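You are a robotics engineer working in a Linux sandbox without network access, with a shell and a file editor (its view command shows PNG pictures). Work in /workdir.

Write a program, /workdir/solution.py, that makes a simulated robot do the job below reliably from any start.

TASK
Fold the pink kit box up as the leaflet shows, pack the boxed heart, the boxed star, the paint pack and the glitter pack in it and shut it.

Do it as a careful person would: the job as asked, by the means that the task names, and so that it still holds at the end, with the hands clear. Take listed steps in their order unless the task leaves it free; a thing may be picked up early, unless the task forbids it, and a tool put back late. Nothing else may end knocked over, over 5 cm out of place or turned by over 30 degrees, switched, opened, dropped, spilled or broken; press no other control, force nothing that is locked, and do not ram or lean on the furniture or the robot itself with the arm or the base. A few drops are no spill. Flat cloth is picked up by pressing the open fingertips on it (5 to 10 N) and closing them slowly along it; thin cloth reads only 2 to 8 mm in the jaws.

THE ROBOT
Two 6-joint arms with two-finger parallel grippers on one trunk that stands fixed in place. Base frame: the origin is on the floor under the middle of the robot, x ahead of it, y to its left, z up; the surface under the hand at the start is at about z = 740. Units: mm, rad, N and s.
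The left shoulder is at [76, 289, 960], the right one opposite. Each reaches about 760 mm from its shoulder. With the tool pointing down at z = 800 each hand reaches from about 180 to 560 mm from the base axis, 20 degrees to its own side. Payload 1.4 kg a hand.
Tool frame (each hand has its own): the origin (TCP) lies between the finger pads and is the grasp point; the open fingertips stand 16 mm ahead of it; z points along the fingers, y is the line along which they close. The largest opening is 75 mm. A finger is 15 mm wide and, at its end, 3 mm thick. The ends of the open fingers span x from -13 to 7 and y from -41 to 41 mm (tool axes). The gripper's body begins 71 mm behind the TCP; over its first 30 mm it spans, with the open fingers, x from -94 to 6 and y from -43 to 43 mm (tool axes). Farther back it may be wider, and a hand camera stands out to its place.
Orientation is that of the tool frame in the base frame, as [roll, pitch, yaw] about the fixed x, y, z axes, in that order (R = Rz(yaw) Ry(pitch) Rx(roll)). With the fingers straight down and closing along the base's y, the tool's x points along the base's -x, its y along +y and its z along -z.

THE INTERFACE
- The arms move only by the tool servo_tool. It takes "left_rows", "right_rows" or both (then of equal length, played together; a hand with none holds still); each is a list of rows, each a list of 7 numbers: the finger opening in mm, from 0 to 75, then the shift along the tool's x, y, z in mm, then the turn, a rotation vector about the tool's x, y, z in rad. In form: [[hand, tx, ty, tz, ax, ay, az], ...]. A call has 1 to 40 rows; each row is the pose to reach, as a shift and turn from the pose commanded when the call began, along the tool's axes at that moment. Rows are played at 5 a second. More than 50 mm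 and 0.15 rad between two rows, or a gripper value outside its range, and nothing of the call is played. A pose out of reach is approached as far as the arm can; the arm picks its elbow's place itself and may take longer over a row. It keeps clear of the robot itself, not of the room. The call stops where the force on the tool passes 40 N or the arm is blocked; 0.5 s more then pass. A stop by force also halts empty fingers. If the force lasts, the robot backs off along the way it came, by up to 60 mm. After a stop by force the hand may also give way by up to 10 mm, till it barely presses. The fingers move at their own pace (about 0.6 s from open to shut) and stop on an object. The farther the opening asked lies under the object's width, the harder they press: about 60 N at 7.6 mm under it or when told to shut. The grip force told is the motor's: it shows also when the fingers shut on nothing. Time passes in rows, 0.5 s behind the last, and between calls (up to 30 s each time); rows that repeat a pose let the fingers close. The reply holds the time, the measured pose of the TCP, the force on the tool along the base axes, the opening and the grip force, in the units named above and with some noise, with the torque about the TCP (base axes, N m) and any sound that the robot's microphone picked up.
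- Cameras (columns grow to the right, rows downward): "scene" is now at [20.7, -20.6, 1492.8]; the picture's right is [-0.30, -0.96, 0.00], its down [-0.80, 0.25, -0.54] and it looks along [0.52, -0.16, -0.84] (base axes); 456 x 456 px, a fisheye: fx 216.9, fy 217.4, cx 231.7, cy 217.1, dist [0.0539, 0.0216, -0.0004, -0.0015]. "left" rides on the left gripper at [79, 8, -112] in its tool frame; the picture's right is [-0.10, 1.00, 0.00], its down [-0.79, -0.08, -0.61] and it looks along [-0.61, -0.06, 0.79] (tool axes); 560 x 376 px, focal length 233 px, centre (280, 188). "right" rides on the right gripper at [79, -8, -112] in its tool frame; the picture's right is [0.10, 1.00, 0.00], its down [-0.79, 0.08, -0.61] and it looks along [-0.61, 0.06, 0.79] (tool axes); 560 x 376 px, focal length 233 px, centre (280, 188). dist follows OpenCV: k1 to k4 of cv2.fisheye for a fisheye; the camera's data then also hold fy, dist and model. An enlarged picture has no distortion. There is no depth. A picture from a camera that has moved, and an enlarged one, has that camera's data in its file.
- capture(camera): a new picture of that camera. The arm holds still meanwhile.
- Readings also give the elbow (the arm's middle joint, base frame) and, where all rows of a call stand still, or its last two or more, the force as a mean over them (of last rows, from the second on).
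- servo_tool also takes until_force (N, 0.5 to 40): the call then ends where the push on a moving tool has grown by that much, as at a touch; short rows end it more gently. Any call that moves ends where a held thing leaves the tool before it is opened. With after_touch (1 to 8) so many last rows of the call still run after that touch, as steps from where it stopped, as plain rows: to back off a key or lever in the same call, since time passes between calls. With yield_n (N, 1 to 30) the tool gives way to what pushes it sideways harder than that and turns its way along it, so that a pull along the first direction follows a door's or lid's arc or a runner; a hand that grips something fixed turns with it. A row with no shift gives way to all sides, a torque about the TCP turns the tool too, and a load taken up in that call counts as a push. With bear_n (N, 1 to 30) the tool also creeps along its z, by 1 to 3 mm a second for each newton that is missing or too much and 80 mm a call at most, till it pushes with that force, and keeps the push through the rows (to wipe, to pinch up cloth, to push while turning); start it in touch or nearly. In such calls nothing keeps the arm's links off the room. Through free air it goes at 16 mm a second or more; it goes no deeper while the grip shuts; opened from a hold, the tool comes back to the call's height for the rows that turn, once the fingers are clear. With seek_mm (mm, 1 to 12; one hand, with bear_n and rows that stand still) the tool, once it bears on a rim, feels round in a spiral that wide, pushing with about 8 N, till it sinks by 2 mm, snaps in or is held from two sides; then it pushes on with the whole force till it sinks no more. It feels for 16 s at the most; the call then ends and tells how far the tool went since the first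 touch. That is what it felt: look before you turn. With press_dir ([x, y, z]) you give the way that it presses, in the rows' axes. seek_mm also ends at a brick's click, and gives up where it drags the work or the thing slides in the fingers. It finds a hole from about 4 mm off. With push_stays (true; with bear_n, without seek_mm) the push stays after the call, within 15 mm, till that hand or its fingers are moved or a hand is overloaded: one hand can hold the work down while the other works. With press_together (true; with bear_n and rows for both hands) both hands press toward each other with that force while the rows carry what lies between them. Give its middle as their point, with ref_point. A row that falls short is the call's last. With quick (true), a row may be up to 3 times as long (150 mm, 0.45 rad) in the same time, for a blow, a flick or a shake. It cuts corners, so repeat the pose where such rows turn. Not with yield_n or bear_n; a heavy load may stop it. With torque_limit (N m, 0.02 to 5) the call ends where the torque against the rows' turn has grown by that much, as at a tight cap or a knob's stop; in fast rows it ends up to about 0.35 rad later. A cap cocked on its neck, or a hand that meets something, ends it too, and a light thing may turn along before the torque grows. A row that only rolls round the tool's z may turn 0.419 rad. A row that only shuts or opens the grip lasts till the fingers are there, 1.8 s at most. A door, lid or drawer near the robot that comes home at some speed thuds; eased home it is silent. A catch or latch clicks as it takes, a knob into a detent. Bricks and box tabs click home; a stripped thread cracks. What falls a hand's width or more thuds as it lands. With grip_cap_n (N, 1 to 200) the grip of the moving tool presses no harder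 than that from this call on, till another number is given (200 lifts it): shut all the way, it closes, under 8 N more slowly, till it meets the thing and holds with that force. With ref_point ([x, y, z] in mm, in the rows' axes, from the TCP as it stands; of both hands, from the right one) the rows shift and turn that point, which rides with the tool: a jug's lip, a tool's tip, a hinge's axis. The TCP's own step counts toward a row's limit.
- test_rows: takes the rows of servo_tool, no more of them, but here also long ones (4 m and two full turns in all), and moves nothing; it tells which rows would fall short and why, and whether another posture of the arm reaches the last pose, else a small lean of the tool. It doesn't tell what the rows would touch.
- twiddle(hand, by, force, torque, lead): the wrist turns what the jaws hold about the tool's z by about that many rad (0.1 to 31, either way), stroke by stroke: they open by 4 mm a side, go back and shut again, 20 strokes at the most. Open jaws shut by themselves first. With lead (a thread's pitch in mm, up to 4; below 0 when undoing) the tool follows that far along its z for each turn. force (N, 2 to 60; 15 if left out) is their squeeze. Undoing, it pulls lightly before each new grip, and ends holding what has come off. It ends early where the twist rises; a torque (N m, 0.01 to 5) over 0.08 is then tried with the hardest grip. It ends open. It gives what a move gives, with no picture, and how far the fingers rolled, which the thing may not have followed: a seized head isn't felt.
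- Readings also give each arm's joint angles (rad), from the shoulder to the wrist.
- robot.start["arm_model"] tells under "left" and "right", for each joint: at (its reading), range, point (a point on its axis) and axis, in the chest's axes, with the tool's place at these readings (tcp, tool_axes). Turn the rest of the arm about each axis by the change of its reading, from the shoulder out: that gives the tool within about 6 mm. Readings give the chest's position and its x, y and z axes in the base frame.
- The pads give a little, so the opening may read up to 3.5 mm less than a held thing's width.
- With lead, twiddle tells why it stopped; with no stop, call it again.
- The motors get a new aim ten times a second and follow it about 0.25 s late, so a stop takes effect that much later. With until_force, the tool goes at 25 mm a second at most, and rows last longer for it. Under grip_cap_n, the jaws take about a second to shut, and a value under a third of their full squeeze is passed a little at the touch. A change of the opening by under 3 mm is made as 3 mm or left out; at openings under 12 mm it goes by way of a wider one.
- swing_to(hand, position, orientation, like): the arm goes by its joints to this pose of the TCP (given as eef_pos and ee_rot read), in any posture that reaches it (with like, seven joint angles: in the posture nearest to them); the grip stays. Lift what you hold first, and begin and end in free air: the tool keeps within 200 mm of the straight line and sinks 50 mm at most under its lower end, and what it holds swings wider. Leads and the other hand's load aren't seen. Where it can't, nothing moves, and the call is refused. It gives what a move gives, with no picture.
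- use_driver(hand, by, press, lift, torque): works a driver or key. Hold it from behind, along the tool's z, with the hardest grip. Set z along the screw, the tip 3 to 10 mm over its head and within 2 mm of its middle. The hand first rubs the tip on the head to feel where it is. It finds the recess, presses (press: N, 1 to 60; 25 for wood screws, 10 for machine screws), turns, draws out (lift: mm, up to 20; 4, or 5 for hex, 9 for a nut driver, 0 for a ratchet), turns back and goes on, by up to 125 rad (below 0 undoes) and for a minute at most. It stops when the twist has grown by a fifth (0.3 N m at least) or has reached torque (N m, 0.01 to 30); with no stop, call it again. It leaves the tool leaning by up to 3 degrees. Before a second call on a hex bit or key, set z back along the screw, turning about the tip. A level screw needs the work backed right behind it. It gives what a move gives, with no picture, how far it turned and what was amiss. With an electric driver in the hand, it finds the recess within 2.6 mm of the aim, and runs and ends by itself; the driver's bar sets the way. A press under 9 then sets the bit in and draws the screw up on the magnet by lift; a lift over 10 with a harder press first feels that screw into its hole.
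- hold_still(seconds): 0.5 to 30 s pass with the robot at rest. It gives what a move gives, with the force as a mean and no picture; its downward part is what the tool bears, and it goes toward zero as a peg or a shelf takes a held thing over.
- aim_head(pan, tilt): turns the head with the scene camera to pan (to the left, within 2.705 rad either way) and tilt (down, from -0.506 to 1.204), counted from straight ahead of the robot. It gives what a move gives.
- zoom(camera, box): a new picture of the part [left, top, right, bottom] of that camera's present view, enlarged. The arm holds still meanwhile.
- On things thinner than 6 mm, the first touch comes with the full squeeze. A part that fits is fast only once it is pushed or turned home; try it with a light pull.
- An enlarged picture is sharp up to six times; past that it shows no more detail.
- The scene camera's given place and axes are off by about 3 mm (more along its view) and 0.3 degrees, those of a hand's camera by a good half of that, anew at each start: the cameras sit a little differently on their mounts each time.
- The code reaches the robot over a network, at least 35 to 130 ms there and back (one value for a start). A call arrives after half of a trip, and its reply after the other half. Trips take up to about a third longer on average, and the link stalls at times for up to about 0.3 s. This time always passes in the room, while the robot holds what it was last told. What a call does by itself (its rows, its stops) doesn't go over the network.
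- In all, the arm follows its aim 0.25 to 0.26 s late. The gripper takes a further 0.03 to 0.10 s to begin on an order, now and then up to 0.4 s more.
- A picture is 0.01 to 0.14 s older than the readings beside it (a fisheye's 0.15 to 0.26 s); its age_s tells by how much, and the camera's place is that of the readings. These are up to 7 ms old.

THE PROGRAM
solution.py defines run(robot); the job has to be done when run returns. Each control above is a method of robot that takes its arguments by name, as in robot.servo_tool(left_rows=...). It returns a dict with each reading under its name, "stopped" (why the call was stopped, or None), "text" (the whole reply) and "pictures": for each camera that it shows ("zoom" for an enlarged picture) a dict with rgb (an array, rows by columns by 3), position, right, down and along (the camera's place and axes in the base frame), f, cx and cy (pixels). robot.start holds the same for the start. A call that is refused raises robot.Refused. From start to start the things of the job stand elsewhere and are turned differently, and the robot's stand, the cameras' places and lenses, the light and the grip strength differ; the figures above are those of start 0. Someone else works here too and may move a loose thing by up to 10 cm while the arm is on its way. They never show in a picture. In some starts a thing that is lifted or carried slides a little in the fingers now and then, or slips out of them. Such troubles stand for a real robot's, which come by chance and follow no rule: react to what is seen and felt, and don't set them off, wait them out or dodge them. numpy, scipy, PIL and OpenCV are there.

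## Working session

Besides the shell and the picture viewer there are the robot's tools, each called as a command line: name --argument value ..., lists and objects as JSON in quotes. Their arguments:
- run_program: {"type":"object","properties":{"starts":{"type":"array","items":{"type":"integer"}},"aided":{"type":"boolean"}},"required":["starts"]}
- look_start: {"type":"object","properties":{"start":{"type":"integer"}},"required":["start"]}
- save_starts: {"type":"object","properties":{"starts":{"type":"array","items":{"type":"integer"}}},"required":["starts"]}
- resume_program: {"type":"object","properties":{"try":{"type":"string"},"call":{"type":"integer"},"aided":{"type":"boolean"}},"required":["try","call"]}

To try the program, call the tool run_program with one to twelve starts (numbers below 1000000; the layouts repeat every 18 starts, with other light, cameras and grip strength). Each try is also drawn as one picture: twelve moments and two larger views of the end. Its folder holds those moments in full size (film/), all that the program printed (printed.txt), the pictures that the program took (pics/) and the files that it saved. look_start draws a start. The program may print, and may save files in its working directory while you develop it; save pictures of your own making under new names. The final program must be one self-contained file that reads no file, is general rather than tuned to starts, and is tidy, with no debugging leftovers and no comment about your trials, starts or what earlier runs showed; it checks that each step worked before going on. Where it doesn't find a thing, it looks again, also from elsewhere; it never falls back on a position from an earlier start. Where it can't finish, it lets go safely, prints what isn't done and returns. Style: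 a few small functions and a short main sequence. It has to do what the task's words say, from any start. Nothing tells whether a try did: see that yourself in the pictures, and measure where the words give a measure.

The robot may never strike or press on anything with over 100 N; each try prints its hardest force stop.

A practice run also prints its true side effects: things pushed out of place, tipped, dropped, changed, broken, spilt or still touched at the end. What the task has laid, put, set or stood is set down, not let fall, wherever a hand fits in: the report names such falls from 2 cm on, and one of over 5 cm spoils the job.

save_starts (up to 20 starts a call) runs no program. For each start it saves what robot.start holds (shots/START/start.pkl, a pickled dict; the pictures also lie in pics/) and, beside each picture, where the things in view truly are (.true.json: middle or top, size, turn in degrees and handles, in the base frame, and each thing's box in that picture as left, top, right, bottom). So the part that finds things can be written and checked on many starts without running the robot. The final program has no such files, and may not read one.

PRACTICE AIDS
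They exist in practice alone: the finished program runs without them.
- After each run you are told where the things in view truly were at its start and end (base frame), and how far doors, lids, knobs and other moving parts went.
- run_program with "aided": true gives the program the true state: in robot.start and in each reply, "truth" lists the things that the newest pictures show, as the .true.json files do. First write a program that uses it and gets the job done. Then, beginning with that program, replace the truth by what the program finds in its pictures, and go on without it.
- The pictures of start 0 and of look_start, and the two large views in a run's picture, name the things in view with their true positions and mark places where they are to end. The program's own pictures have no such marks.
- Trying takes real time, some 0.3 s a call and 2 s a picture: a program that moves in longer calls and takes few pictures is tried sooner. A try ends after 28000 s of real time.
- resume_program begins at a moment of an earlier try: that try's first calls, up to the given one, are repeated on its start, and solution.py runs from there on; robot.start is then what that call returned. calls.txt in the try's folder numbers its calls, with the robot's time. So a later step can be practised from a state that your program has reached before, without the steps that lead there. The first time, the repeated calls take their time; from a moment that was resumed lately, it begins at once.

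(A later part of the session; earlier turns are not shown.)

```bash
cd /workdir; cat src/f_pack.py src/g_shut.py src/h_main.py; echo ------; cat src/dev.py e1.py build.py st.py sheet.py ed.py lib.py
```

```text
class Hold:
    """How a hand holds an item: the fingertips' place and the tool's axes in the item's frame, and the width between the pads."""

    def __init__(self, arm, item, yaw, tilt):
        self.arm, self.width = arm, item.size[0 if yaw % 180 else 1]
        self.point, self.R = vec(0, 0, 4), tilted(attitude(yaw), tilt)

    def over(self, place, height=0):
        return place.at(*self.point) + height * UP, place.R @ self.R

    def strain(self, *places):
        return sum(self.arm.strain([self.over(place)]) for place in places)

    def full(self):
        return abs(self.arm.opening + 1 - self.width) < 5


def take(rig, item, goals, yaws):
    """Looks at the item from above and grips it so that it can be laid at one of the goals; gives the hold and that goal."""
    arms = sorted(rig.arms, key=lambda arm: np.linalg.norm(item.origin - arm.points[0]))
    for _ in range(3):
        options = [(Hold(arm, item, yaw + flip, tilt), goal)
                   for tilt, arm, yaw, flip, goal in product((15, 28, 5), arms, yaws, (0, 180), goals)]
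        hold, goal = easiest(options, lambda option: option[0].strain(item, option[1]))
        arm, before = hold.arm, Frame(**item.pose)
        rig.go(arm, (*hold.over(item, 110), min(75, hold.width + 30), FREE), hold.over(item, 55))
        if not spot_item(hand_view(rig, arm), item):
            raise Failed(f"the {item.name} is gone")
        item.pose["yaw"], arms = before.yaw + wrap(item.yaw - before.yaw, 180), [arm]
        say('take', item.name, arm.side, hold.width, 'tilt %.0f' % np.degrees(np.arccos(-hold.R[2, 2])), item.origin[:2], item.origin[:2] - before.origin[:2], round(item.yaw - before.yaw), 'strain %.0f' % hold.strain(item, goal))  #dev
        if np.linalg.norm(item.origin - before.origin) < 12 and abs(item.yaw - before.yaw) < 12:
            break
    rig.track(arm, hold.over(item, 40), hold.over(item, 20), hold.over(item))
    tell(arm, item)  #dev
    if arm.where()[0][2] > TABLE + 12:
        raise Failed(f"the fingers do not get round the {item.name}")
    rig.go(arm, (None, None, 0), grip_cap_n=25)
    if not hold.full():
        raise Failed(f"the {item.name} is not in the fingers")
    point = item.local(arm.where()[0])
    hold.point = point - hold.R[:, 1] * (hold.R[:, 1] @ point)
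    say('  grip', arm.opening, hold.point)  #dev
    return hold, goal


def lay_down(rig, hold, place, heights):
    """Lowers the held item through these heights till it rests, then opens the fingers a little and leaves."""
    arm = hold.arm
    rig.track(arm, *[hold.over(place, height) for height in heights])
    tell(arm, place, 'laid')  #dev
    if arm.where()[0][2] > hold.over(place, heights[-1] + 8)[0][2]:
        raise Failed("something is in the item's way")
    rig.go(arm, (None, None, hold.width + 7), grip_cap_n=200)
    rig.go(arm, (arm.aim[0] + 30 * UP,), (arm.aim[0] + 90 * UP,), step=12)


def move_item(rig, item, goal, yaws, height, descent):
    """Carries the item at this height and lays it at the goal. If it does not go down there, it is put back."""
    hold, goal = take(rig, item, [Frame(*goal.origin[:2], goal.yaw + flip) for flip in (0, 180)], yaws)
    begin, end = [bearing(-(place.R @ hold.R)[:, 0]) for place in (item, goal)]
    halfway = Frame(*(item.origin + goal.origin)[:2] / 2, item.yaw + (end - begin) / 2)
    way = [hold.over(place, height) for place in (item, halfway, goal)]
    try:
        rig.go(hold.arm, *way, step=25)
        if not hold.full():
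            raise Failed(f"the {item.name} slipped from the fingers")
        lay_down(rig, hold, goal, descent)
    except Failed:
        if hold.full():
            rig.go(hold.arm, *way[::-1], step=25)
            lay_down(rig, hold, item, (12, -1))
        raise


def cramped(box, point):
    """By how much a point lacks room from the blank, now, on its way and at the work place, or lies too far to reach."""
    gaps = []
    for place in underway(box):
        x, y, _ = place.local(point)
        gaps.append(np.hypot(max(0, abs(x) - 131), max(0, abs(y - 49) - 209)))
    return max(0, 75 - min(gaps), np.hypot(point[0] - 60, abs(point[1]) - 300) - 460)


def free_spot(view, box, item):
    """A bare spot on the table, near the item and out of the blank's way."""
    around = np.array([vec(x, y, 0) for x, y in product(range(-56, 57, 8), repeat=2) if np.hypot(x, y) < 60])
    spots = []
    for x, y in product(range(280, 541, 20), range(-540, 541, 20)):
        spot = vec(x, y, TABLE)
        pixels = view.project(spot + around)[:, ::-1].T
        tints = [map_coordinates(view.tint[..., k], pixels, order=1, cval=1) for k in (0, 1)]
        if np.mean(np.hypot(*tints) > 0.2) < 0.03:
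            spots.append(spot)
    if not spots:
        raise Failed("there is no bare spot on the table")
    return min(spots, key=lambda spot: 500 * (spot[1] * item.origin[1] < 0) + 30 * cramped(box, spot + 8 * unit(box.origin - spot)) + np.linalg.norm(spot - item.origin))


def put_aside(rig, box, item):
    """Moves an item that lies where the box is to be folded."""
    def lay_aside():
        spot = free_spot(survey(rig), box, item)
        say('aside', item.name, item.origin[:2], '->', spot[:2], cramped(box, spot))  #dev
        move_item(rig, item, Frame(*spot[:2], 0), (0, 90) if item.size[0] < 60 else (0,), 28, (12, -1))

    find_item(rig, item)
    achieve(rig, f"moving the {item.name} aside", lambda: cramped(box, item.origin) < 8, lay_aside, lambda: find_item(rig, item), 4)


def inside(box, item):
    """Whether the item lies on the box's floor, clear of where the wings and the flap come down."""
    x, y, _ = box.local(item.corners()).T
    return np.abs(x).max() < 78 and -44 < y.min() and y.max() < 57


def pack(rig, box, item):
    def lay_in():
        goal = Frame(*box.at(*item.place, 0)[:2], box.yaw)
        move_item(rig, item, goal, (item.across,), 68 if box.local(item.origin)[1] < 60 else 92, (56, 48, 34, 22, 10, 1))

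    def check():
        look(rig, box)
        find_item(rig, item)
        say('packed?', item.name, box.local(item.origin), round(wrap(item.yaw - box.yaw, 180)))  #dev

    find_item(rig, item)
    achieve(rig, f"packing the {item.name}", lambda: inside(box, item), lay_in, check, 5)


def lower_lid(rig, box):
    """The left hand holds a side wall down while the right one pushes the lid up and over, till the wings are in."""
    def raising(angle):
        along, normal = back.axes(max(angle, 62))
        tip = back.at(angle, back.length) - np.interp(angle, [15, 62], [14, 28]) * along - 3 * normal
        return tip, back.tool(arm, -45), 0, back.force(max(angle, 40), 1.5)

    def lowering(angle):
        return lid.at(angle, np.interp(angle, [90, 140], [85, 75]), 3), None, 0, lid.force(angle, 2.8)

    holder, arm = rig.arms
    back, lid = Crease(box, -50, 61.5, 90, 159.5), Crease(box, -50, 61.5, 90, 113.5, 47.3)
    press_on(rig, holder, box.at(-86.5, -38, 46), Crease(box, 0, -61.5, -90, 45).tool(holder, -45), 22)
    rig.go(arm, (back.at(0, 200, -110), back.tool(arm, -45), 0, FREE))
    rig.go(arm, (back.at(0, 190, -6),), (back.at(0, 146, -6),), *map(raising, range(18, 60, 6)), step=12)
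    tell(arm, box); snap(rig, box, 'a54', 520)  #dev
    rig.go(arm, *map(raising, range(60, 91, 6)), *map(lowering, range(96, 121, 6)), step=12)
    tell(arm, box); snap(rig, box, 'a120', 520)  #dev
    rig.go(arm, *map(lowering, range(126, 151, 6)), step=12)
    tell(arm, box); snap(rig, box, 'a150', 520)  #dev
    rig.go(holder, (vec(*holder.where()[0][:2], holder.aim[0][2]),), (None, None, None, FREE), (box.at(-86.5, -110, 90),))
    tell(arm, box); snap(rig, box, 'free', 520)  #dev


def tuck_flap(rig, box):
    """The left fingers straddle the flap's crease and steer the flap in, while the right ones back the box."""
    def steering(angle, bend):
        along, normal = lid.axes(angle + bend)
        on_flap, on_lid = lid.at(angle, 113.5) + 24 * along - 1.3 * normal, lid.at(angle, 88, 1.3)
        on_flap[2] = max(on_flap[2], TABLE + 49)
        across = on_lid - on_flap
        lean = np.degrees(np.arcsin(unit(across)[2]))
        force = np.clip((bend - 53) / 10, 0, 4) * normal + np.interp(angle, [163, 168], [1, 4]) * lid.axes(angle)[1]
        return (on_flap + on_lid) / 2, front.tool(arm, -max(lean, 5)), np.linalg.norm(across), shove(force)

    arm, backing = rig.arms
    lid, front = Crease(box, 30, 61.5, 90, 113.5, 47.3), Crease(box, 30, -61.5, -90, 45)
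    tip, R, opening, _ = steering(148, 55)
    rig.go(arm, (tip + box.R @ vec(0, -50, 35), R, opening, FREE), (tip + 15 * UP,))
    trim = rig.track(arm, (tip + 8 * UP,), (tip + 3 * UP,), steering(149, 56))
    tell(arm, box); snap(rig, box, 'taken')  #dev
    foot = box.at(30, 65, 0)
    rig.go(backing, (backing.aim[0] + box.R @ vec(0, 25, 20), None, 0, FREE), (box.at(30, 100, 60), lid.tool(backing, -17)),
           (foot + box.R @ vec(0, 8, 10),))
    rig.go(backing, (foot + 4 * UP,), (foot,), (None, None, None, shove(-20 * UP)), step=5)
    tell(backing, box); snap(rig, box, 'backed')  #dev
    trim = rig.track(arm, *[steering(*w) for w in ((150, 70), (150, 85), (151, 100), (152, 112), (153, 115), (156, 115), (159, 115))], trim=trim)
    tell(arm, box); snap(rig, box, 'a159')  #dev
    trim = rig.track(arm, *[steering(*w) for w in ((162, 112), (165, 105), (168, 100), (171, 95))], trim=trim)
    tell(arm, box); snap(rig, box, 'a171')  #dev
    rig.track(arm, *[steering(*w) for w in ((175, 90), (178, 88), (181, 88))], trim=trim)
    tell(arm, box); snap(rig, box, 'a181')  #dev
    rig.robot.hold_still(seconds=20)
    rig.lift_off(backing)
    tip = arm.where()[0]
    rig.go(arm, (tip, None, None, FREE), (tip + 8 * UP,), step=2)
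    rig.go(arm, (tip + 80 * UP,), step=10)


def achieve(rig, task, done, act, check, tries=3):
    """Acts and checks, again and again, till the task is done."""
    for _ in range(tries):
        if done():
            return
        try:
            act()
        except Failed as reason:
            say('!!', task, reason)  #dev
            print(f"Trouble while {task}: {reason}.")
            rig.let_go()
        check()
    if not done():
        raise Failed(f"{task} did not work")


def fetch(rig, box):
    """Brings the box to the work place, with its front toward the left arm and its lid toward the right one."""
    achieve(rig, "sliding the box into reach",
            lambda: np.linalg.norm(box.origin - WORK.origin) < 25 and abs(wrap(box.yaw - WORK.yaw)) < 10,
            lambda: carry(rig, box), lambda: look(rig, box), 4)


def fold(rig, box, panel, angle, method, tries=3, **how):
    """Works on a panel till it stays folded by this angle."""
    def act():
        if panel[0] != "side":
            fetch(rig, box)
        method(rig, box, panel, **how)

    name = panel if isinstance(panel, str) else panel[0]
    achieve(rig, f"folding the {name}", lambda: box.pose[panel] >= angle, act, lambda: look(rig, box, panel), tries)


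def get_ready(rig):
    """Finds the flat blank and calibrates both arms on it."""
    rig.park()
    rig.robot.aim_head(pan=0.0, tilt=1.1)
    rig.head, box = View(rig.robot.capture(camera="scene")["pictures"]["scene"]), Box(*WORK.origin[:2], 0)
    rig.box = box  #dev
    search_box(survey(rig), box)
    look(rig, box)
    for arm in rig.arms:
        for _ in range(3):
            before, agreed = box.origin, calibrate(rig, arm, box)
            look(rig, box)
            if agreed and np.linalg.norm(box.origin - before) < 3:
                break
        else:
            raise Failed(f"the {arm.side} arm could not be calibrated")
    return box


def lock_front(rig, box):
    def act():
        fetch(rig, box)
        roll_front(rig, box)

    def check():
        look(rig, box, "front wall", ("side", 1), ("side", -1))
        if box.pose["front wall"] < 78:
            look(rig, box, "wall top", "inner wall", "front wall")

    fold(rig, box, "front wall", 8, tip_up)
    checkpoint(rig, 'ftip')  #dev
    achieve(rig, "rolling the front wall", lambda: box.pose["front wall"] >= 78, act, check)
    flatten_top(rig, box)
    look(rig, box)


def shut(rig, box):
    def act():
        fetch(rig, box)
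        lower_lid(rig, box)
        tuck_flap(rig, box)

    def check():
        box.pose.update({"back wall": 89, "lid": 91, "flap": 88})
        look(rig, box, "back wall", "lid")

    achieve(rig, "shutting the lid", lambda: box.pose["back wall"] + box.pose["lid"] > 173, act, check)
------


# ---------------------------------------------------------------- dev only
import pickle, base64, traceback, zlib, time
np.set_printoptions(precision=1, suppress=True, linewidth=170)
QUIET=False
class Rec:
    def __init__(s,robot,n0=0):
        s.r=robot; s.start=robot.start; s.Refused=robot.Refused; s.log=[('start',{},robot.start)]; s.n=n0; s.truth={}; s.cps={}; s.fresh=set(); s.lines=[]; s.note(robot.start)
    def note(s,r):
        if r.get('truth'): s.fresh={t['name'].replace('pink kit box ','') for t in r['truth']}
        for t in r.get('truth') or []: s.truth[t['name'].replace('pink kit box ','')]=t
    def __getattr__(s,n):
        f=getattr(s.r,n)
        def call(**k):
            r=f(**k); s.n+=1; s.log.append((n,k,r)); s.note(r); r['n']=s.n
            if n=='servo_tool':
                x=[l for l in r['text'].split('\n') if not l.startswith(('left_','right_','chest','head','time')) and 'joints allow' not in l and 'stops so far' not in l]
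                if x: say('  !',' | '.join(x)[:200])
            return r
        return call
    def save(s):
        pickle.dump(s.log,open('log.pkl','wb')); pickle.dump(s.cps,open('cps.pkl','wb')); open('dev.txt','w').write('\n'.join(s.lines)+'\n')
REC=None
def say(*a):
    if REC is None: return print(*a)
    REC.lines.append('[%d] '%REC.n+' '.join(str(x) for x in a))
NAMES={'front wall':'front wall','wall top':'wall top','inner wall':'inner wall','back wall':'back wall','lid':'lid','flap':'lid flap'}
for _s,_n in((1,'right'),(-1,'left')):
    NAMES.update({('side',_s):_n+' side',('front ear',_s):_n+' front ear',('back ear',_s):_n+' back ear',('wing',_s):_n+' lid wing'})
SHORT={'left side':'LS','right side':'RS','left front ear':'LF','right front ear':'RF','left back ear':'LB','right back ear':'RB','front wall':'FW','wall top':'WT','inner wall':'IW','back wall':'BW','lid':'LID','left lid wing':'LW','right lid wing':'RW','lid flap':'FL'}
def report(rig,box,parts,fit):
    T=rig.robot.truth; t=T.get('pink kit box'); p=box.pose; rig.robot.log[-1][2]['fit']=dict(p)
    say('look %s q%.2f'%(vec(p['x'],p['y'],p['yaw']),fit.covered()[1]),'err %s'%vec(p['x']-t['centre'][0],p['y']-t['centre'][1],wrap(p['yaw']-t['yaw'])) if t else '',
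        *['%s %.0f/%s'%(SHORT[NAMES[k]],p[k],'%.0f'%T[NAMES[k]]['now'] if NAMES[k] in rig.robot.fresh else '?') for k in parts])
def snap(rig,box,label='',span=440,cam=None):
    if QUIET: return
    overhead(rig,box.at(0,20,20),span); T=rig.robot.truth; seen=rig.robot.fresh
    if 'pink kit box' in T:
        t=T['pink kit box']
        say('%s: box %s %.0f t%.0f |'%(label,vec(*t['centre']).astype(int),t['yaw'],t['tilt']),*['%s%s%.0f'%(v,'=' if k in seen else '~',T[k]['now']) for k,v in SHORT.items() if k in T and abs(T[k]['now'])>1])
    if cam: rig.robot.capture(camera=cam)
def tell(arm,box,label=''):
    say('  ',label,arm.side[0],'aim',box.local(arm.aim[0]),'is',box.local(arm.where()[0]),'F',arm.force@box.R,'o',arm.opening)
def plain(o,memo):
    if id(o) in memo: return memo[id(o)]
    if type(o).__name__ in('Arm','Frame','View','Box','Item'):
        memo[id(o)]=r={'__c':type(o).__name__}
        r.update({k:plain(v,memo) if type(o).__name__!='View' or k not in('rgb','light','tint','pink') else np.zeros((456,0)) for k,v in o.__dict__.items()}); return r
    if isinstance(o,dict): return {k:plain(v,memo) for k,v in o.items()}
    if isinstance(o,(list,tuple)): return type(o)(plain(v,memo) for v in o)
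    return o
def unplain(o,memo):
    if id(o) in memo: return memo[id(o)]
    if isinstance(o,dict) and '__c' in o:
        memo[id(o)]=r=object.__new__(globals()[o['__c']]); r.__dict__.update({k:unplain(v,memo) for k,v in o.items() if k!='__c'}); return r
    if isinstance(o,dict): return {k:unplain(v,memo) for k,v in o.items()}
    if isinstance(o,(list,tuple)): return type(o)(unplain(v,memo) for v in o)
    return o
def checkpoint(rig,name):
    d={k:v for k,v in rig.__dict__.items() if k!='robot'}
    rig.robot.cps[name]=(rig.robot.n,rig.robot.truth.copy(),pickle.dumps(plain(d,{}))); say('== cp',name,'t=%.0f'%(time.time()-T0))
def run(robot):
    global REC,T0
    T0=time.time()
    if RESUME:
        n,truth,d=pickle.loads(base64.b64decode(RESUME)); REC=robot=Rec(robot,n); robot.truth={**truth,**robot.truth}
        rig=object.__new__(Rig); rig.__dict__.update(unplain(pickle.loads(d),{})); rig.robot=robot
    else:
        REC=robot=Rec(robot); rig=Rig(robot)
    try: experiment(rig); say('DONE')
    except Exception as e:
        say('\n'.join(l[:150] for l in traceback.format_exc().split('\n') if l.startswith('  File') or not l.startswith(' '))[-600:]); print('ERROR',repr(e)[:150])
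    finally:
        say('t=%.0f'%(time.time()-T0)); robot.save()
def s_ready(rig):
    get_ready(rig); rig.items=[Item(*k) for k in KIT]
def s_aside(rig):
    for it in rig.items: put_aside(rig,rig.box,it)
    look(rig,rig.box)
def s_sides(rig):
    for s in(1,-1): fold(rig,rig.box,('side',s),74,pry,7,upto=140,hold=15)
def s_turned(rig): fetch(rig,rig.box)
def s_ears(rig):
    for e in product(('front ear','back ear'),(1,-1)): fold(rig,rig.box,e,76,fold_ear)
def s_front(rig): lock_front(rig,rig.box)
def s_wings(rig):
    for s in(1,-1): fold(rig,rig.box,('wing',s),92,pry,7,upto=165,hold=20)
def s_flap(rig): fold(rig,rig.box,'flap',35,pry,5,press=28,squeeze=18)
def s_btip(rig): fold(rig,rig.box,'back wall',7,tip_up)
def s_packed(rig):
    for it in rig.items: pack(rig,rig.box,it)
def s_shut(rig): shut(rig,rig.box)
STEPS='ready aside sides turned ears front wings flap btip packed shut'.split()
def experiment(rig):
    for n in STEPS[STEPS.index(FROM)+1 if FROM else 0:STEPS.index(UPTO)+1]:
        globals()['s_'+n](rig); checkpoint(rig,n)
"""build.py exp.py upto [run checkpoint [from]] -> solution.py (dev build)"""
import sys,glob,pickle,base64
s=''.join(open(f).read() for f in sorted(glob.glob('src/?_*.py')))+open('src/dev.py').read()+open(sys.argv[1]).read()
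res=None; frm=None
if len(sys.argv)>3:
    cp=pickle.load(open(glob.glob(f'runs/{sys.argv[3]}*/cps.pkl')[0],'rb'))[sys.argv[4]]; res=base64.b64encode(pickle.dumps(cp)).decode(); print('resume at call',cp[0]); frm=sys.argv[-1]
s+=f'\nRESUME={res!r}\nFROM={frm!r}\nUPTO={sys.argv[2]!r}\n'
compile(s,'solution.py','exec'); open('solution.py','w').write(s)
"""st.py run [from_cp] -> compact status of each start"""
import sys,glob,re
for d in sorted(glob.glob(f'runs/{sys.argv[1]}_*'),key=lambda d:int(re.findall(r'start(\d+)',d)[0])):
    try: T=open(d+'/dev.txt').read().split('\n')
    except Exception: print(d,'no log'); continue
    out=[]; on=len(sys.argv)<3
    for l in T:
        b=re.sub(r'^\[\d+\] ','',l)
        if b.startswith('== cp'):
            on=on or b.split()[2]==sys.argv[2]
            if on: out.append('<%s %s>'%(b.split()[2],l.split(']')[0][1:]))
        elif not on: continue
        elif b.startswith('look'):
            x=re.sub(r'look \[[^]]*\] q[0-9.-]+ (err \[[^]]*\])? ?','',b)
            if x: out.append(x.replace(' ',''))
        elif b.startswith('!!') or 'Failed' in b or 'Error' in b or b.startswith('DONE') or b.startswith('t=') or b.startswith('not seen'): out.append('{'+b[:110]+'}')
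        elif b.startswith('carry'): out.append('carry')
        elif b.startswith('packed?'): out.append(b[8:].replace('  ',' '))
    print(d[5:],' '.join(out),'\n')
"""sheet.py run first last [cols] [px] [crop] -> v/s.png of the logged pictures"""
import sys,glob,pickle
from PIL import Image,ImageDraw
d=glob.glob(f'runs/{sys.argv[1]}*')[0]; a=[int(x) for x in sys.argv[3:]]+[None]*4
L=pickle.load(open(d+'/log.pkl','rb'))
want=[int(x) for x in sys.argv[2].split(',')]
fs=[(r['n'],k,p['rgb']) for n,_,r in L[1:] for k,p in r.get('pictures',{}).items() if (r['n'] in want if len(want)>1 else want[0]<=r['n']<=a[0])]
c=a[1] or 4; px=a[2] or 400; m=a[3] or 0
W=Image.new('RGB',(c*px,-(-len(fs)//c)*px))
for i,(n,k,f) in enumerate(fs):
    im=Image.fromarray(f[m:len(f)-m,m:f.shape[1]-m]); im=im.resize((px,px*im.height//im.width),Image.LANCZOS); ImageDraw.Draw(im).text((3,3),f'{n} {k}',fill='yellow'); W.paste(im,(i%c*px,i//c*px))
W.save('v/s.png'); print(len(fs))
def sub(f,a,b,n=1):
    f='/workdir/src/'+f if '/' not in f else f
    s=open(f).read(); assert a in s,(f,a); open(f,'w').write(s.replace(a,b) if n==0 else s.replace(a,b,n))
def span(f,a,b,new):
    f='/workdir/src/'+f
    s=open(f).read(); i=s.index(a); j=s.index(b,i) if b else len(s); open(f,'w').write(s[:i]+new+s[j:])
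import glob,pickle
for f in sorted(glob.glob('/workdir/src/?_*.py')): exec(compile(open(f).read(),f,'exec'))
np.set_printoptions(precision=1, suppress=True, linewidth=170)
def start(s): return pickle.load(open(f'/workdir/shots/{s}/start.pkl','rb'))
def log(r): return pickle.load(open(glob.glob(f'/workdir/runs/{r}*/log.pkl')[0],'rb'))
import json
def truth0(s):
    T={}
    for f in glob.glob(f'/workdir/shots/{s}/pics/*.true.json'): T.update({t['name']:t for t in json.load(open(f))['things']})
    return T
```

```bash
cd /workdir; python3 st.py 045; nproc; free -g | head -2
```

```text
045_start0 <ready 39> <aside 93> RS20/21 RS28/35 RS45/49 RS78/80 LS9/16 LS25/29 LS48/52 LS82/83 <sides 174> carry <turned 180> RF86/85 LF86/? RB86/85 LB86/? <ears 232> FW14/16 <ftip 239> {!! rolling the front wall a move was stopped: stopped in row 3 (left hand): the arm was blocked; the commanded} FW92/90RS88/?LS88/? <front 270> RW20/25 RW45/47 RW98/96 LW24/21 LW34/34 LW42/53 LW96/98 <wings 339> FL18/22 FL46/48 <flap 358> BW12/14 <btip 365> paint pack [-30.3 -20.7  0. ] 0 glitter pack [ 44.1 -16.5  0. ] 0 {not seen by the head boxed heart} boxed heart [-31.7 17.3  0. ] 1 {not seen by the head boxed star} boxed star [38.7 24.  0. ] 0 <packed 469> BW84/87LID104/93 <shut 513> {DONE} {t=2345} 

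045_start1 <ready 39> <aside 108> RS26/? {!! folding the side a move was stopped: stopped in row 22 (right hand): the arm was blocked (hand on something} RS27/? {!! folding the side a move was stopped: stopped in row 22 (right hand): the arm was blocked (hand on something} RS34/? RS38/? RS81/? LS21/22 LS34/34 LS44/45 LS76/77 <sides 201> carry <turned 207> RF89/86 LF88/? RB87/86 LB86/? <ears 259> FW15/16 <ftip 266> {!! rolling the front wall a move was stopped: stopped in row 8 (left hand): the arm was blocked (hand on somet} FW76/?RS83/82LS76/? FW76/?RS84/82LS76/? WT8/47IW4/8FW71/? carry FW13/14RS72/?LS74/? WT83/155IW117/23FW12/14 FW14/14RS69/?LS71/? WT86/155IW107/23FW10/14 {<run_path>.Failed: rolling the front wall did not work} {t=1733} 

045_start3 <ready 39> <aside 93> RS16/14 {!! folding the side a move was stopped: stopped in row 8 (left hand): the arm was blocked (hand on something o} RS26/23 RS41/39 RS84/83 LS24/23 LS41/39 LS81/81 <sides 165> carry <turned 171> RF88/86 LF86/? RB87/86 LB86/? <ears 223> FW17/? <ftip 230> {!! rolling the front wall a move was stopped: stopped in row 3 (left hand): the arm was blocked; the commanded} FW78/50RS84/?LS80/? <front 260> RW28/25 RW48/45 RW105/98 LW24/22 LW30/38 LW46/52 carry LW98/97 <wings 335> FL22/23 FL50/50 <flap 354> BW9/14 <btip 361> paint pack [-25.8 -14.8  0. ] 1 glitter pack [ 43.6 -12.9  0. ] 3 {!! packing the boxed heart the boxed heart is gone} {not seen by the head boxed heart} boxed heart [ -27.9 -194.5  0. ] -1 boxed heart [-34.9 24.2  0. ] 1 {not seen by the head boxed star} boxed star [35.9 1.1 0. ] -88 <packed 460> {!! shutting the lid a move was stopped: stopped in row 8 (right hand): the force on the tool passed its limit } BW87/?LID8/34 carry carry BW34/?LID127/? BW30/?LID133/? carry BW36/?LID126/? {<run_path>.Failed: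 shutting the lid did not work} {t=2593} 

045_start8 <ready 39> <aside 108> RS24/24 RS38/38 RS82/82 LS22/23 LS43/43 LS80/81 <sides 171> carry <turned 177> RF88/86 LF87/? RB86/86 LB86/? <ears 229> FW16/16 <ftip 236> FW90/90RS89/?LS88/? <front 265> RW21/26 RW50/50 RW99/97 LW27/21 LW35/34 LW98/97 <wings 331> FL18/23 FL49/50 <flap 350> BW13/14 <btip 357> {!! packing the paint pack the paint pack is not in the fingers} paint pack [ -4.6 316.  0. ] 0 paint pack [-28.3 -21.2  0. ] 1 glitter pack [ 44. -19.1  0. ] 0 {not seen by the head boxed heart} boxed heart [-32.1 12.2  0. ] 0 boxed star [41.5 3.1 0. ] -71 <packed 458> carry BW84/87LID104/? <shut 508> {DONE} {t=2215} 

045_start9 <ready 39> <aside 97> RS18/24 RS37/40 RS81/83 LS21/25 LS46/49 LS82/84 <sides 157> carry <turned 163> RF87/86 LF86/? RB88/86 LB87/? <ears 215> FW14/16 <ftip 222> FW87/89RS88/?LS88/? <front 253> RW22/26 RW48/50 RW98/97 LW28/23 LW36/35 LW96/97 <wings 313> FL20/24 FL46/49 <flap 332> BW14/14 <btip 339> {!! packing the paint pack the right hand does not reach [526.  79. 854.]} paint pack [ 9.4 432.5  0. ] -82 {!! packing the paint pack something is in the item's way} paint pack [ 6.7 433.4  0. ] -82 paint pack [-25.3 -19.5  0. ] 0 glitter pack [ 42.9 -18.3  0. ] 0 {not seen by the head boxed heart} boxed heart [-22.6  7.2  0. ] -88 boxed star [37.9 6.2 0. ] 85 <packed 462> BW84/87LID104/93 <shut 509> {DONE} {t=2296} 

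045_start11 <ready 39> <aside 48> RS23/22 RS40/39 RS84/84 LS29/23 LS42/40 LS79/79 <sides 109> carry <turned 115> RF90/86 LF87/? RB86/85 LB86/? <ears 167> FW16/16 <ftip 174> {!! rolling the front wall a move was stopped: stopped in row 4 (left hand): the arm was blocked; the commanded} FW79/49RS86/85LS80/? FW80/49RS85/85LS79/? <front 204> carry RW24/25 RW48/47 RW100/97 LW17/20 LW35/35 LW100/98 <wings 270> FL23/27 FL41/51 <flap 293> BW6/14 BW12/15 <btip 307> paint pack [-27.3 -16.7  0. ] 1 glitter pack [ 43.4 -17.4  0. ] 2 {!! packing the boxed heart a move was stopped: out of reach} boxed heart [ 124.4 -239.2  0. ] -71 {!! packing the boxed heart a move was stopped: out of reach} boxed heart [ 124.7 -239.4  0. ] -71 {!! packing the boxed heart a move was stopped: out of reach} boxed heart [ 124.2 -239.8  0. ] -71 {!! packing the boxed heart a move was stopped: out of reach} boxed heart [ 125.8 -238.7  0. ] -71 {!! packing the boxed heart a move was stopped: out of reach} boxed heart [ 125. -239.6  0. ] -71 {<run_path>.Failed: packing the boxed heart did not work} {t=2019} 

045_start15 <ready 39> {!! moving the paint pack aside the right hand does not reach [449. 179. 762.]} {!! moving the paint pack aside the right hand does not reach [449. 179. 762.]} {<run_path>.Failed: moving the paint pack aside did not work} {t=292} 

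045_start16 {<run_path>.Failed: the right arm could not be calibrated} {t=195} 

2
               total        used        free      shared  buff/cache   available
Mem:               3           0           3           0           0           3
```

```bash
cd /workdir; cat runs/045_start16/dev.txt; echo; cat runs/045_start15/dev.txt | cut -c1-220
```

```text
[7] look [407.6  42.5 255.2] q0.94 err [-1.4  0.5  0.2]
[21] left [0.8 0.8 0.8 1.2 1.6 0.5 0.8] [ 0.2 -1.3  0.4 -1.7  2.2  1.7] [-2.5 -3.4  2.9 -1.  -2.   1.1]
[23] look [408.6  42.5 255.2] q0.95 err [-0.4  0.5  0.2]
[37] right [0.2] [-0.2 -0.  -0.1  0.6 -0.2  0.4] [ 8.1 -3.3  2.8 -0.4 -0.2  0. ]
[39] look [408.6  42.5 255.2] q0.94 err [-0.4  0.5  0.2]
[53] right [0.7 0.7 0.7] [-0.3 -0.4 -0.2  1.2 -0.6  0.5] [12.1 -2.   1.2 -0.3 -1.   1.4]
[55] look [408.6  42.5 255.2] q0.94 err [-0.4  0.5  0.2]
[69] right [0.3 0.2] [-0.4  0.  -0.1  0.3 -0.6  0.4] [10.8 -4.8  2.8 -0.7 -0.7  0. ]
[71] look [408.6  42.5 255.2] q0.94 err [-0.4  0.5  0.2]
[71] Traceback (most recent call last):
  File "solution.py", line 1278, in run
  File "solution.py", line 1304, in experiment
  File "solution.py", line 1284, in s_ready
  File "solution.py", line 1176, in get_ready
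<run_path>.Failed: the right arm could not be calibrated

[71] t=195

[7] look [452.1 177.2 291.2] q0.96 err [ 1.1 -0.8  0.2]
[21] left [0.7 0.8 0.6 0.8 1.3 0.6 1. ] [ 0.2 -1.3 -0.   1.1 -0.2 -2.1] [11.  -0.6 -0.8 -1.2 -0.1  3. ]
[23] look [452.4 177.2 291.2] q0.96 err [ 1.4 -0.8  0.2]
[37] right [1.3 0.8 2.5 0.5 2.1] [ 0.1 -2.1 -0.  -1.1  2.1  2.7] [-4.3  8.  -6.3 -2.9 -0.5  1.9]
[39] look [451.9 176.7 291.2] q0.96 err [ 0.9 -1.3  0.2]
[39] == cp ready t=118
[42] aside paint pack [ 324.6 -113.8] -> [ 520. -360.] 3.896540189728057
[44] take paint pack right 26.0 tilt 15 [ 323.3 -113.5] [-1.3  0.3] 0 strain 0
[47]     r aim [-1.5  0.2  1.6] is [-0.4  0.4  4.9] F [ 0.5 -0.9  0.6] o 55.8
[48]   grip 25.6 [-0.9  0.   3. ]
[51]    laid r aim [-2.7 -0.1 -1.6] is [ 0.4 -1.3  4.5] F [-0.1  0.   2.7] o 25.6
[57] aside paint pack [ 524.4 -358.2] -> [420. 400.] 0
[59] take paint pack right 26.0 tilt 28 [ 520.3 -360.8] [-4.1 -2.6] 0 strain 704
[62]     r aim [-0.2  0.9  0.4] is [ 1.4 -0.2  5.3] F [0.  0.1 0. ] o 56.2
[63]   grip 25.6 [-0.2  0.   2.3]
[63] !! moving the paint pack aside the right hand does not reach [449. 179. 762.]
[69] aside paint pack [ 524.4 -360.5] -> [420. 400.] 0
[71] take paint pack right 26.0 tilt 28 [ 519.7 -362.7] [-4.8 -2.2] -1 strain 704
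[74]     r aim [-0.3  1.8  0.5] is [1.2 1.  5.3] F [ 0.3 -0.4  1.4] o 56.2
[75]   grip 25.6 [0.2 0.  3.2]
[75] !! moving the paint pack aside the right hand does not reach [449. 179. 762.]
[81] aside paint pack [ 524.4 -359.6] -> [ 300. -340.] 17.01153827678825
[83] take paint pack right 26.0 tilt 5 [ 522.7 -362.2] [-1.7 -2.6] 0 strain 0
[86]     r aim [-1.7 -0.8 -0.9] is [ 0.3 -0.6  4. ] F [ 1.  -0.7  0.4] o 56.2
[87]   grip 25.6 [-1.2  0.   0.6]
[90]    laid r aim [-2.7  0.2 -2.5] is [-0.7 -0.6 -0.1] F [0.5 0.7 1.3] o 25.6
[95] Traceback (most recent call last):
  File "solution.py", line 1278, in run
  File "solution.py", line 1304, in experiment
  File "solution.py", line 1286, in s_aside
  File "solution.py", line 1045, in put_aside
  File "solution.py", line 1140, in achieve
<run_path>.Failed: moving the paint pack aside did not work

[95] t=292
```

```bash
cd /workdir; for s in 0 3 8 9 11 1; do echo "--- $s"; awk '/cp ftip/,/cp front/' runs/045_start$s/dev.txt | cut -c1-230 | head -40; done
```

```text
--- 0
[239] == cp ftip t=1269
[243]    press r aim [ 0.4 18.7  2.6] is [-4.1 18.7  8.7] F [ 0.   0.6 24.9] o 0.0
[246]    up l aim [ -0.  -56.4  78.2] is [  4.1 -54.5  76.2] F [ 5.2 -3.4  1. ] o 0.0
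[247] up: box [378  -4 741] 174 t0 | LS=83 RS=80 LF=91 RF=91 LB=86 RB=85 FW=91 WT=7 IW=5
[248]    a190 l aim [  0.  -46.6  38. ] is [  1.  -46.8  37.5] F [ 0.7 -1.5  8.7] o 34.7
[249] : box [378  -4 741] 174 t0 | LS=91 RS=91 LF=95 RF=95 LB=86 RB=85 FW=84 WT=92 IW=17
[250]   ! stopped in row 8 (left hand): the held thing left the tool; the commanded pose is now the measured one
[251]    a245 l aim [ -0.  -51.4  14.2] is [  1.8 -49.3  15.3] F [ 2.5 -1.7  4.2] o 22.1
[252] : box [378  -4 741] 174 t0 | LS=90 RS=90 LF=90 RF=90 LB=86 RB=85 FW=89 WT=97 IW=62
[256]   ! stopped in row 3 (left hand): the arm was blocked; the commanded pose is now the measured one
[256] !! rolling the front wall a move was stopped: stopped in row 3 (left hand): the arm was blocked; the commanded pose is now the measured one
[262] look [379.5  -8.2 174.4] q0.97 err [ 0.5 -2.2  0.4] FW 92/90 RS 88/? LS 88/?
[266]   ! heard: click, click
[266]    press l aim [  1.1 -58.   49. ] is [ -1.1 -56.   53.3] F [ 0.7 -0.7 28. ] o 0.0
[270] look [379.5  -8.8 174.2] q0.97 err [ 0.5 -2.8  0.2]
[270] == cp front t=1434
--- 3
[230] == cp ftip t=1208
[234]    press r aim [ 1.8 19.7  2.6] is [-4.3 17.3  9.1] F [-0.4 -0.3 24.1] o 0.0
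[237]    up l aim [  0.  -56.4  78.2] is [  2.4 -54.1  77.1] F [ 1.9 -3.   0.4] o 0.0
[238] up: box [379  -2 741] 177 t0 | LS=80 RS=83 LF=91 RF=91 LB=86 RB=86 FW=91 WT=8 IW=6
[239]    a190 l aim [ -0.  -46.6  38. ] is [ -1.7 -48.1  40.4] F [ 1.2 -0.9  9.8] o 34.6
[240] : box [379  -2 741] 177 t0 | LS=90 RS=90 LF=90 RF=89 LB=86 RB=86 FW=80 WT=90 IW=21
[241]    a245 l aim [  0.  -51.4  14.2] is [  0.5 -49.4  15.1] F [ 2.1 -1.3  4.1] o 21.6
[242] : box [379  -2 741] 177 t0 | LS=90 RS=90 LF=90 RF=90 LB=86 RB=86 FW=89 WT=93 IW=66
[246]   ! stopped in row 3 (left hand): the arm was blocked; the commanded pose is now the measured one
[246] !! rolling the front wall a move was stopped: stopped in row 3 (left hand): the arm was blocked; the commanded pose is now the measured one
[252] look [370.5  13.2 178.2] q0.92 err [-4.5  2.2  0.2] FW 78/50 RS 84/? LS 80/?
[256]    press l aim [  3.1 -59.9  49. ] is [ -3.6 -53.9  53.9] F [-0.1  0.6 27.8] o 0.0
[260] look [370.5  13.2 178.1] q0.91 err [-4.5  2.2  0.1]
[260] == cp front t=1362
--- 8
[236] == cp ftip t=1148
[240]    press r aim [ 0.5 19.   2.6] is [-4.1 17.1  9.7] F [-0.   0.2 23.9] o 0.0
[243]    up l aim [ -0.  -56.4  78.2] is [  1.6 -54.3  77. ] F [-0.9 -2.3  0. ] o 0.0
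[244] up: box [374  -1 741] 179 t0 | LS=81 RS=82 LF=91 RF=91 LB=86 RB=86 FW=91 WT=8 IW=6
[245]    a190 l aim [ -0.  -46.6  38. ] is [ -2.4 -48.9  38.9] F [ 1.5 -1.6  9.1] o 35.2
[246] : box [374  -1 741] 179 t0 | LS=90 RS=90 LF=89 RF=89 LB=86 RB=86 FW=79 WT=90 IW=20
[247]    a245 l aim [ -0.  -51.4  14.2] is [ -0.3 -50.4  14.5] F [ 1.8 -1.3  3.7] o 21.9
[248] : box [374  -1 741] 179 t0 | LS=90 RS=90 LF=90 RF=90 LB=86 RB=86 FW=89 WT=96 IW=63
[252]     l aim [ -0. -58.  12.] is [ -1.2 -50.9  12.5] F [ 2.4 -1.1 34. ] o 19.9
[253] pushed: box [374  -1 741] 179 t0 | LS=89 RS=89 LF=90 RF=90 LB=86 RB=86 FW=89 WT=89 IW=73
[257] look [376.8   0.8 179.6] q0.97 err [2.8 1.8 0.6] FW 90/90 RS 89/? LS 88/?
[261]   ! heard: click, click
[261]    press l aim [ -1.  -58.1  49. ] is [  0.  -54.4  51.4] F [-0.5  0.1 27.3] o 0.0
[265] look [376.8   1.2 179.6] q0.97 err [2.8 2.2 0.6]
[265] == cp front t=1295
--- 9
[222] == cp ftip t=1158
[226]    press r aim [ 1.8 19.1  2.6] is [-4.5 17.7  9.7] F [ 1.6  1.3 23.7] o 0.0
[229]    up l aim [ -0.  -56.4  78.2] is [  1.6 -52.4  77. ] F [-3.8 -1.5 -0.7] o 0.0
[230] up: box [375   4 741] 174 t0 | LS=84 RS=82 LF=91 RF=91 LB=86 RB=86 FW=91 WT=7 IW=6
[231]    a190 l aim [ -0.  -46.6  38. ] is [ -0.2 -47.6  39.8] F [ 1.5 -1.3  9. ] o 34.8
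[232] : box [375   4 741] 174 t0 | LS=90 RS=90 LF=89 RF=89 LB=86 RB=86 FW=79 WT=91 IW=18
[233]   ! stopped in row 11 (left hand): the held thing left the tool; the commanded pose is now the measured one
[234]    a245 l aim [  0.  -51.4  14.2] is [  0.1 -49.7  13.1] F [-1.   0.4  2.5] o 20.9
[235] : box [375   4 741] 174 t0 | LS=89 RS=89 LF=90 RF=90 LB=86 RB=86 FW=88 WT=86 IW=78
[238]   ! heard: click, click
[238]     l aim [  0. -58.  12.] is [  0.7 -54.9   9.5] F [ 0.1  0.1 31.9] o 9.4
[239] pushed: box [375   4 741] 174 t0 | LS=89 RS=89 LF=90 RF=90 LB=86 RB=86 FW=90 WT=81 IW=99
[245] look [373.8   1.2 174.4] q0.98 err [-1.2 -2.8  0.4] FW 87/89 RS 88/? LS 88/?
[249]    press l aim [  0.5 -59.4  49. ] is [  0.2 -57.4  51.5] F [ 0.1 -0.7 29. ] o 0.0
[253] look [373.8   1.8 174.4] q0.97 err [-1.2 -2.2  0.4]
[253] == cp front t=1314
--- 11
[174] == cp ftip t=984
[178]    press r aim [ 0.4 19.5  2.6] is [-4.9 17.5  9.5] F [-0.5  1.6 25.2] o 0.0
[181]    up l aim [ -0.  -56.4  78.2] is [  1.4 -53.   78.2] F [ 1.8 -3.4  1.2] o 0.0
[182] up: box [376   1 741] 179 t0 | LS=79 RS=84 LF=91 RF=90 LB=86 RB=85 FW=91 WT=7 IW=6
[183]    a190 l aim [ -0.  -46.6  38. ] is [ -2.1 -47.1  41.3] F [-2.6  0.6  8. ] o 34.6
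[184] : box [376   1 741] 179 t0 | LS=91 RS=90 LF=93 RF=89 LB=86 RB=85 FW=80 WT=91 IW=17
[185]    a245 l aim [  0.  -51.4  14.2] is [  0.3 -49.2  19.4] F [ 2.5 -2.2  4.9] o 20.8
[186] : box [376   1 741] 179 t0 | LS=90 RS=90 LF=90 RF=90 LB=86 RB=85 FW=89 WT=97 IW=61
[189]   ! stopped in row 4 (left hand): the arm was blocked; the commanded pose is now the measured one
[189] !! rolling the front wall a move was stopped: stopped in row 4 (left hand): the arm was blocked; the commanded pose is now the measured one
[195] look [354.8  58.  179.4] q0.93 err [ 2.8  1.  -0.6] FW 79/49 RS 86/85 LS 80/?
[196] look [354.8  58.5 179.4] q0.93 err [ 2.8  1.5 -0.6] FW 80/49 RS 85/85 LS 79/?
[200]    press l aim [ -1.3 -57.4  49. ] is [ -0.8 -55.2  52.5] F [-1.3  1.5 30. ] o 0.0
[204] look [355.2  58.8 179.4] q0.94 err [ 3.2  1.8 -0.6]
[204] == cp front t=1120
--- 1
[266] == cp ftip t=1388
[270]    press r aim [ 3.3 19.4  2.6] is [-2.5 18.2  8.9] F [-2.   0.6 24.9] o 0.0
[273]    up l aim [ -0.  -56.4  78.2] is [  2.7 -53.3  75.4] F [ 2.6 -3.7 -0.2] o 0.0
[274] up: box [376  -4 741] 173 t0 | LS=77 RS=81 LF=92 RF=93 LB=86 RB=86 FW=91 WT=7 IW=5
[275]    a190 l aim [  0.  -46.6  38. ] is [ -1.4 -42.9  43.8] F [-2.4  0.5  8.6] o 34.0
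[276] : box [376  -4 741] 173 t0 | LS=89 RS=88 LF=112 RF=107 LB=86 RB=86 FW=91 WT=80 IW=12
[277]    a245 l aim [ -0.  -51.4  14.2] is [ -1.1 -45.5  46.5] F [ 2.7 -3.4 15.8] o 24.1
[278] : box [376  -4 741] 173 t0 | LS=92 RS=91 LF=108 RF=106 LB=86 RB=86 FW=91 WT=83 IW=20
[280]   ! stopped in row 8 (left hand): the arm was blocked (hand on something outside); the commanded pose is now the measured one
[280] !! rolling the front wall a move was stopped: stopped in row 8 (left hand): the arm was blocked (hand on something outside); the commanded pose is now the measured one
[286] look [366.8 -40.8 173.5] q0.92 err [0.8 0.2 0.5] FW 76/? RS 83/82 LS 76/?
[287] look [366.2 -40.2 173.7] q0.92 err [0.2 0.8 0.7] FW 76/? RS 84/82 LS 76/?
[288] look [366.5 -40.5 173.7] q0.93 err [0.5 0.5 0.7] WT 8/47 IW 4/8 FW 71/?
[288] carry left 1 13
[290]   grip 2.2
[294] look [385.5  -0.5 179.6] q0.93 err [-0.5  0.5  0.6]
[298]    press r aim [ 2.9 19.8  2.6] is [-2.7 19.7  8.9] F [ 0.7  0.9 23.3] o 0.0
[301]    up l aim [  0.  -56.4  78.2] is [  1.6 -48.9  79.7] F [ 1.  -1.4  0.4] o 0.0
[302] up: box [385  -1 741] 179 t0 | LS=77 RS=82 LF=86 RF=86 LB=86 RB=86 FW=70 WT=51 IW=8
[303]    a190 l aim [ -0.  -46.6  38. ] is [  0.9 -70.8  23.4] F [ 0.  -3.7  6.4] o 33.7
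[304] : box [385  -1 741] 179 t0 | LS=77 RS=82 LF=86 RF=86 LB=86 RB=86 WT=127 IW=15
[305]    a245 l aim [ -0.  -51.4  14.2] is [  4.5 -67.9  16.5] F [ 1.8 -3.2  3.8] o 20.7
[306] : box [385  -1 741] 179 t0 | LS=78 RS=81 LF=93 RF=93 LB=86 RB=86 WT=143 IW=14
[308]   ! stopped in row 7 (left hand): the held thing left the tool; the commanded pose is now the measured one
[311]     l aim [ -0. -58.  12.] is [  4.8 -59.8   5.6] F [-1.4  1.7 35.4] o 0.0
[312] pushed: box [384  -1 741] 179 t0 | LS=76 RS=77 LF=103 RF=86 LB=86 RB=86 WT=154 IW=26
[318] look [385.2  -0.2 179.6] q0.95 err [1.2 0.8 0.6] FW 13/14 RS 72/? LS 74/?
[319] look [385.5   0.  179.6] q0.95 err [1.5 1.  0.6] WT 83/155 IW 117/23 FW 12/14
[323]    press r aim [ 2.2 19.6  2.6] is [-3.7 17.7  9.6] F [-1.6  1.8 23.4] o 0.0
[326]    up l aim [  0.  -56.4  78.2] is [  1.3 -45.9  82.4] F [ 1.3 -0.4  0.5] o 0.0
[327] up: box [384  -1 741] 179 t0 | LS=73 RS=72 LF=96 RF=90 LB=85 RB=86 FW=14 WT=155 IW=23
[328]    a190 l aim [ -0.  -46.6  38. ] is [  8.  -67.9  16.4] F [ 2.  -1.9  1.6] o 34.0
[329] : box [384   0 741] 179 t0 | LS=72 RS=72 LF=88 RF=84 LB=85 RB=86 FW=6 WT=155 IW=24
[330]    a245 l aim [ -0.  -51.4  14.2] is [  7.4 -64.3   9.3] F [ 1.  -1.9  1.3] o 20.7
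[331] : box [384   0 741] 179 t0 | LS=71 RS=70 LF=86 RF=82 LB=85 RB=86 FW=4 WT=155 IW=23
[335]     l aim [ -0. -58.  12.] is [  6.2 -61.8   5.5] F [ 4.3  0.  32.8] o 0.0
[336] pushed: box [384   0 741] 179 t0 | LS=74 RS=69 LF=87 RF=86 LB=85 RB=86 WT=154 IW=26
[340] look [385.8   0.5 179.5] q0.97 err [1.8 0.5 0.5] FW 14/14 RS 69/? LS 71/?
[341] look [386.    0.5 179.4] q0.97 err [2.  0.5 0.4] WT 86/155 IW 107/23 FW 10/14
[341] Traceback (most recent call last):
```

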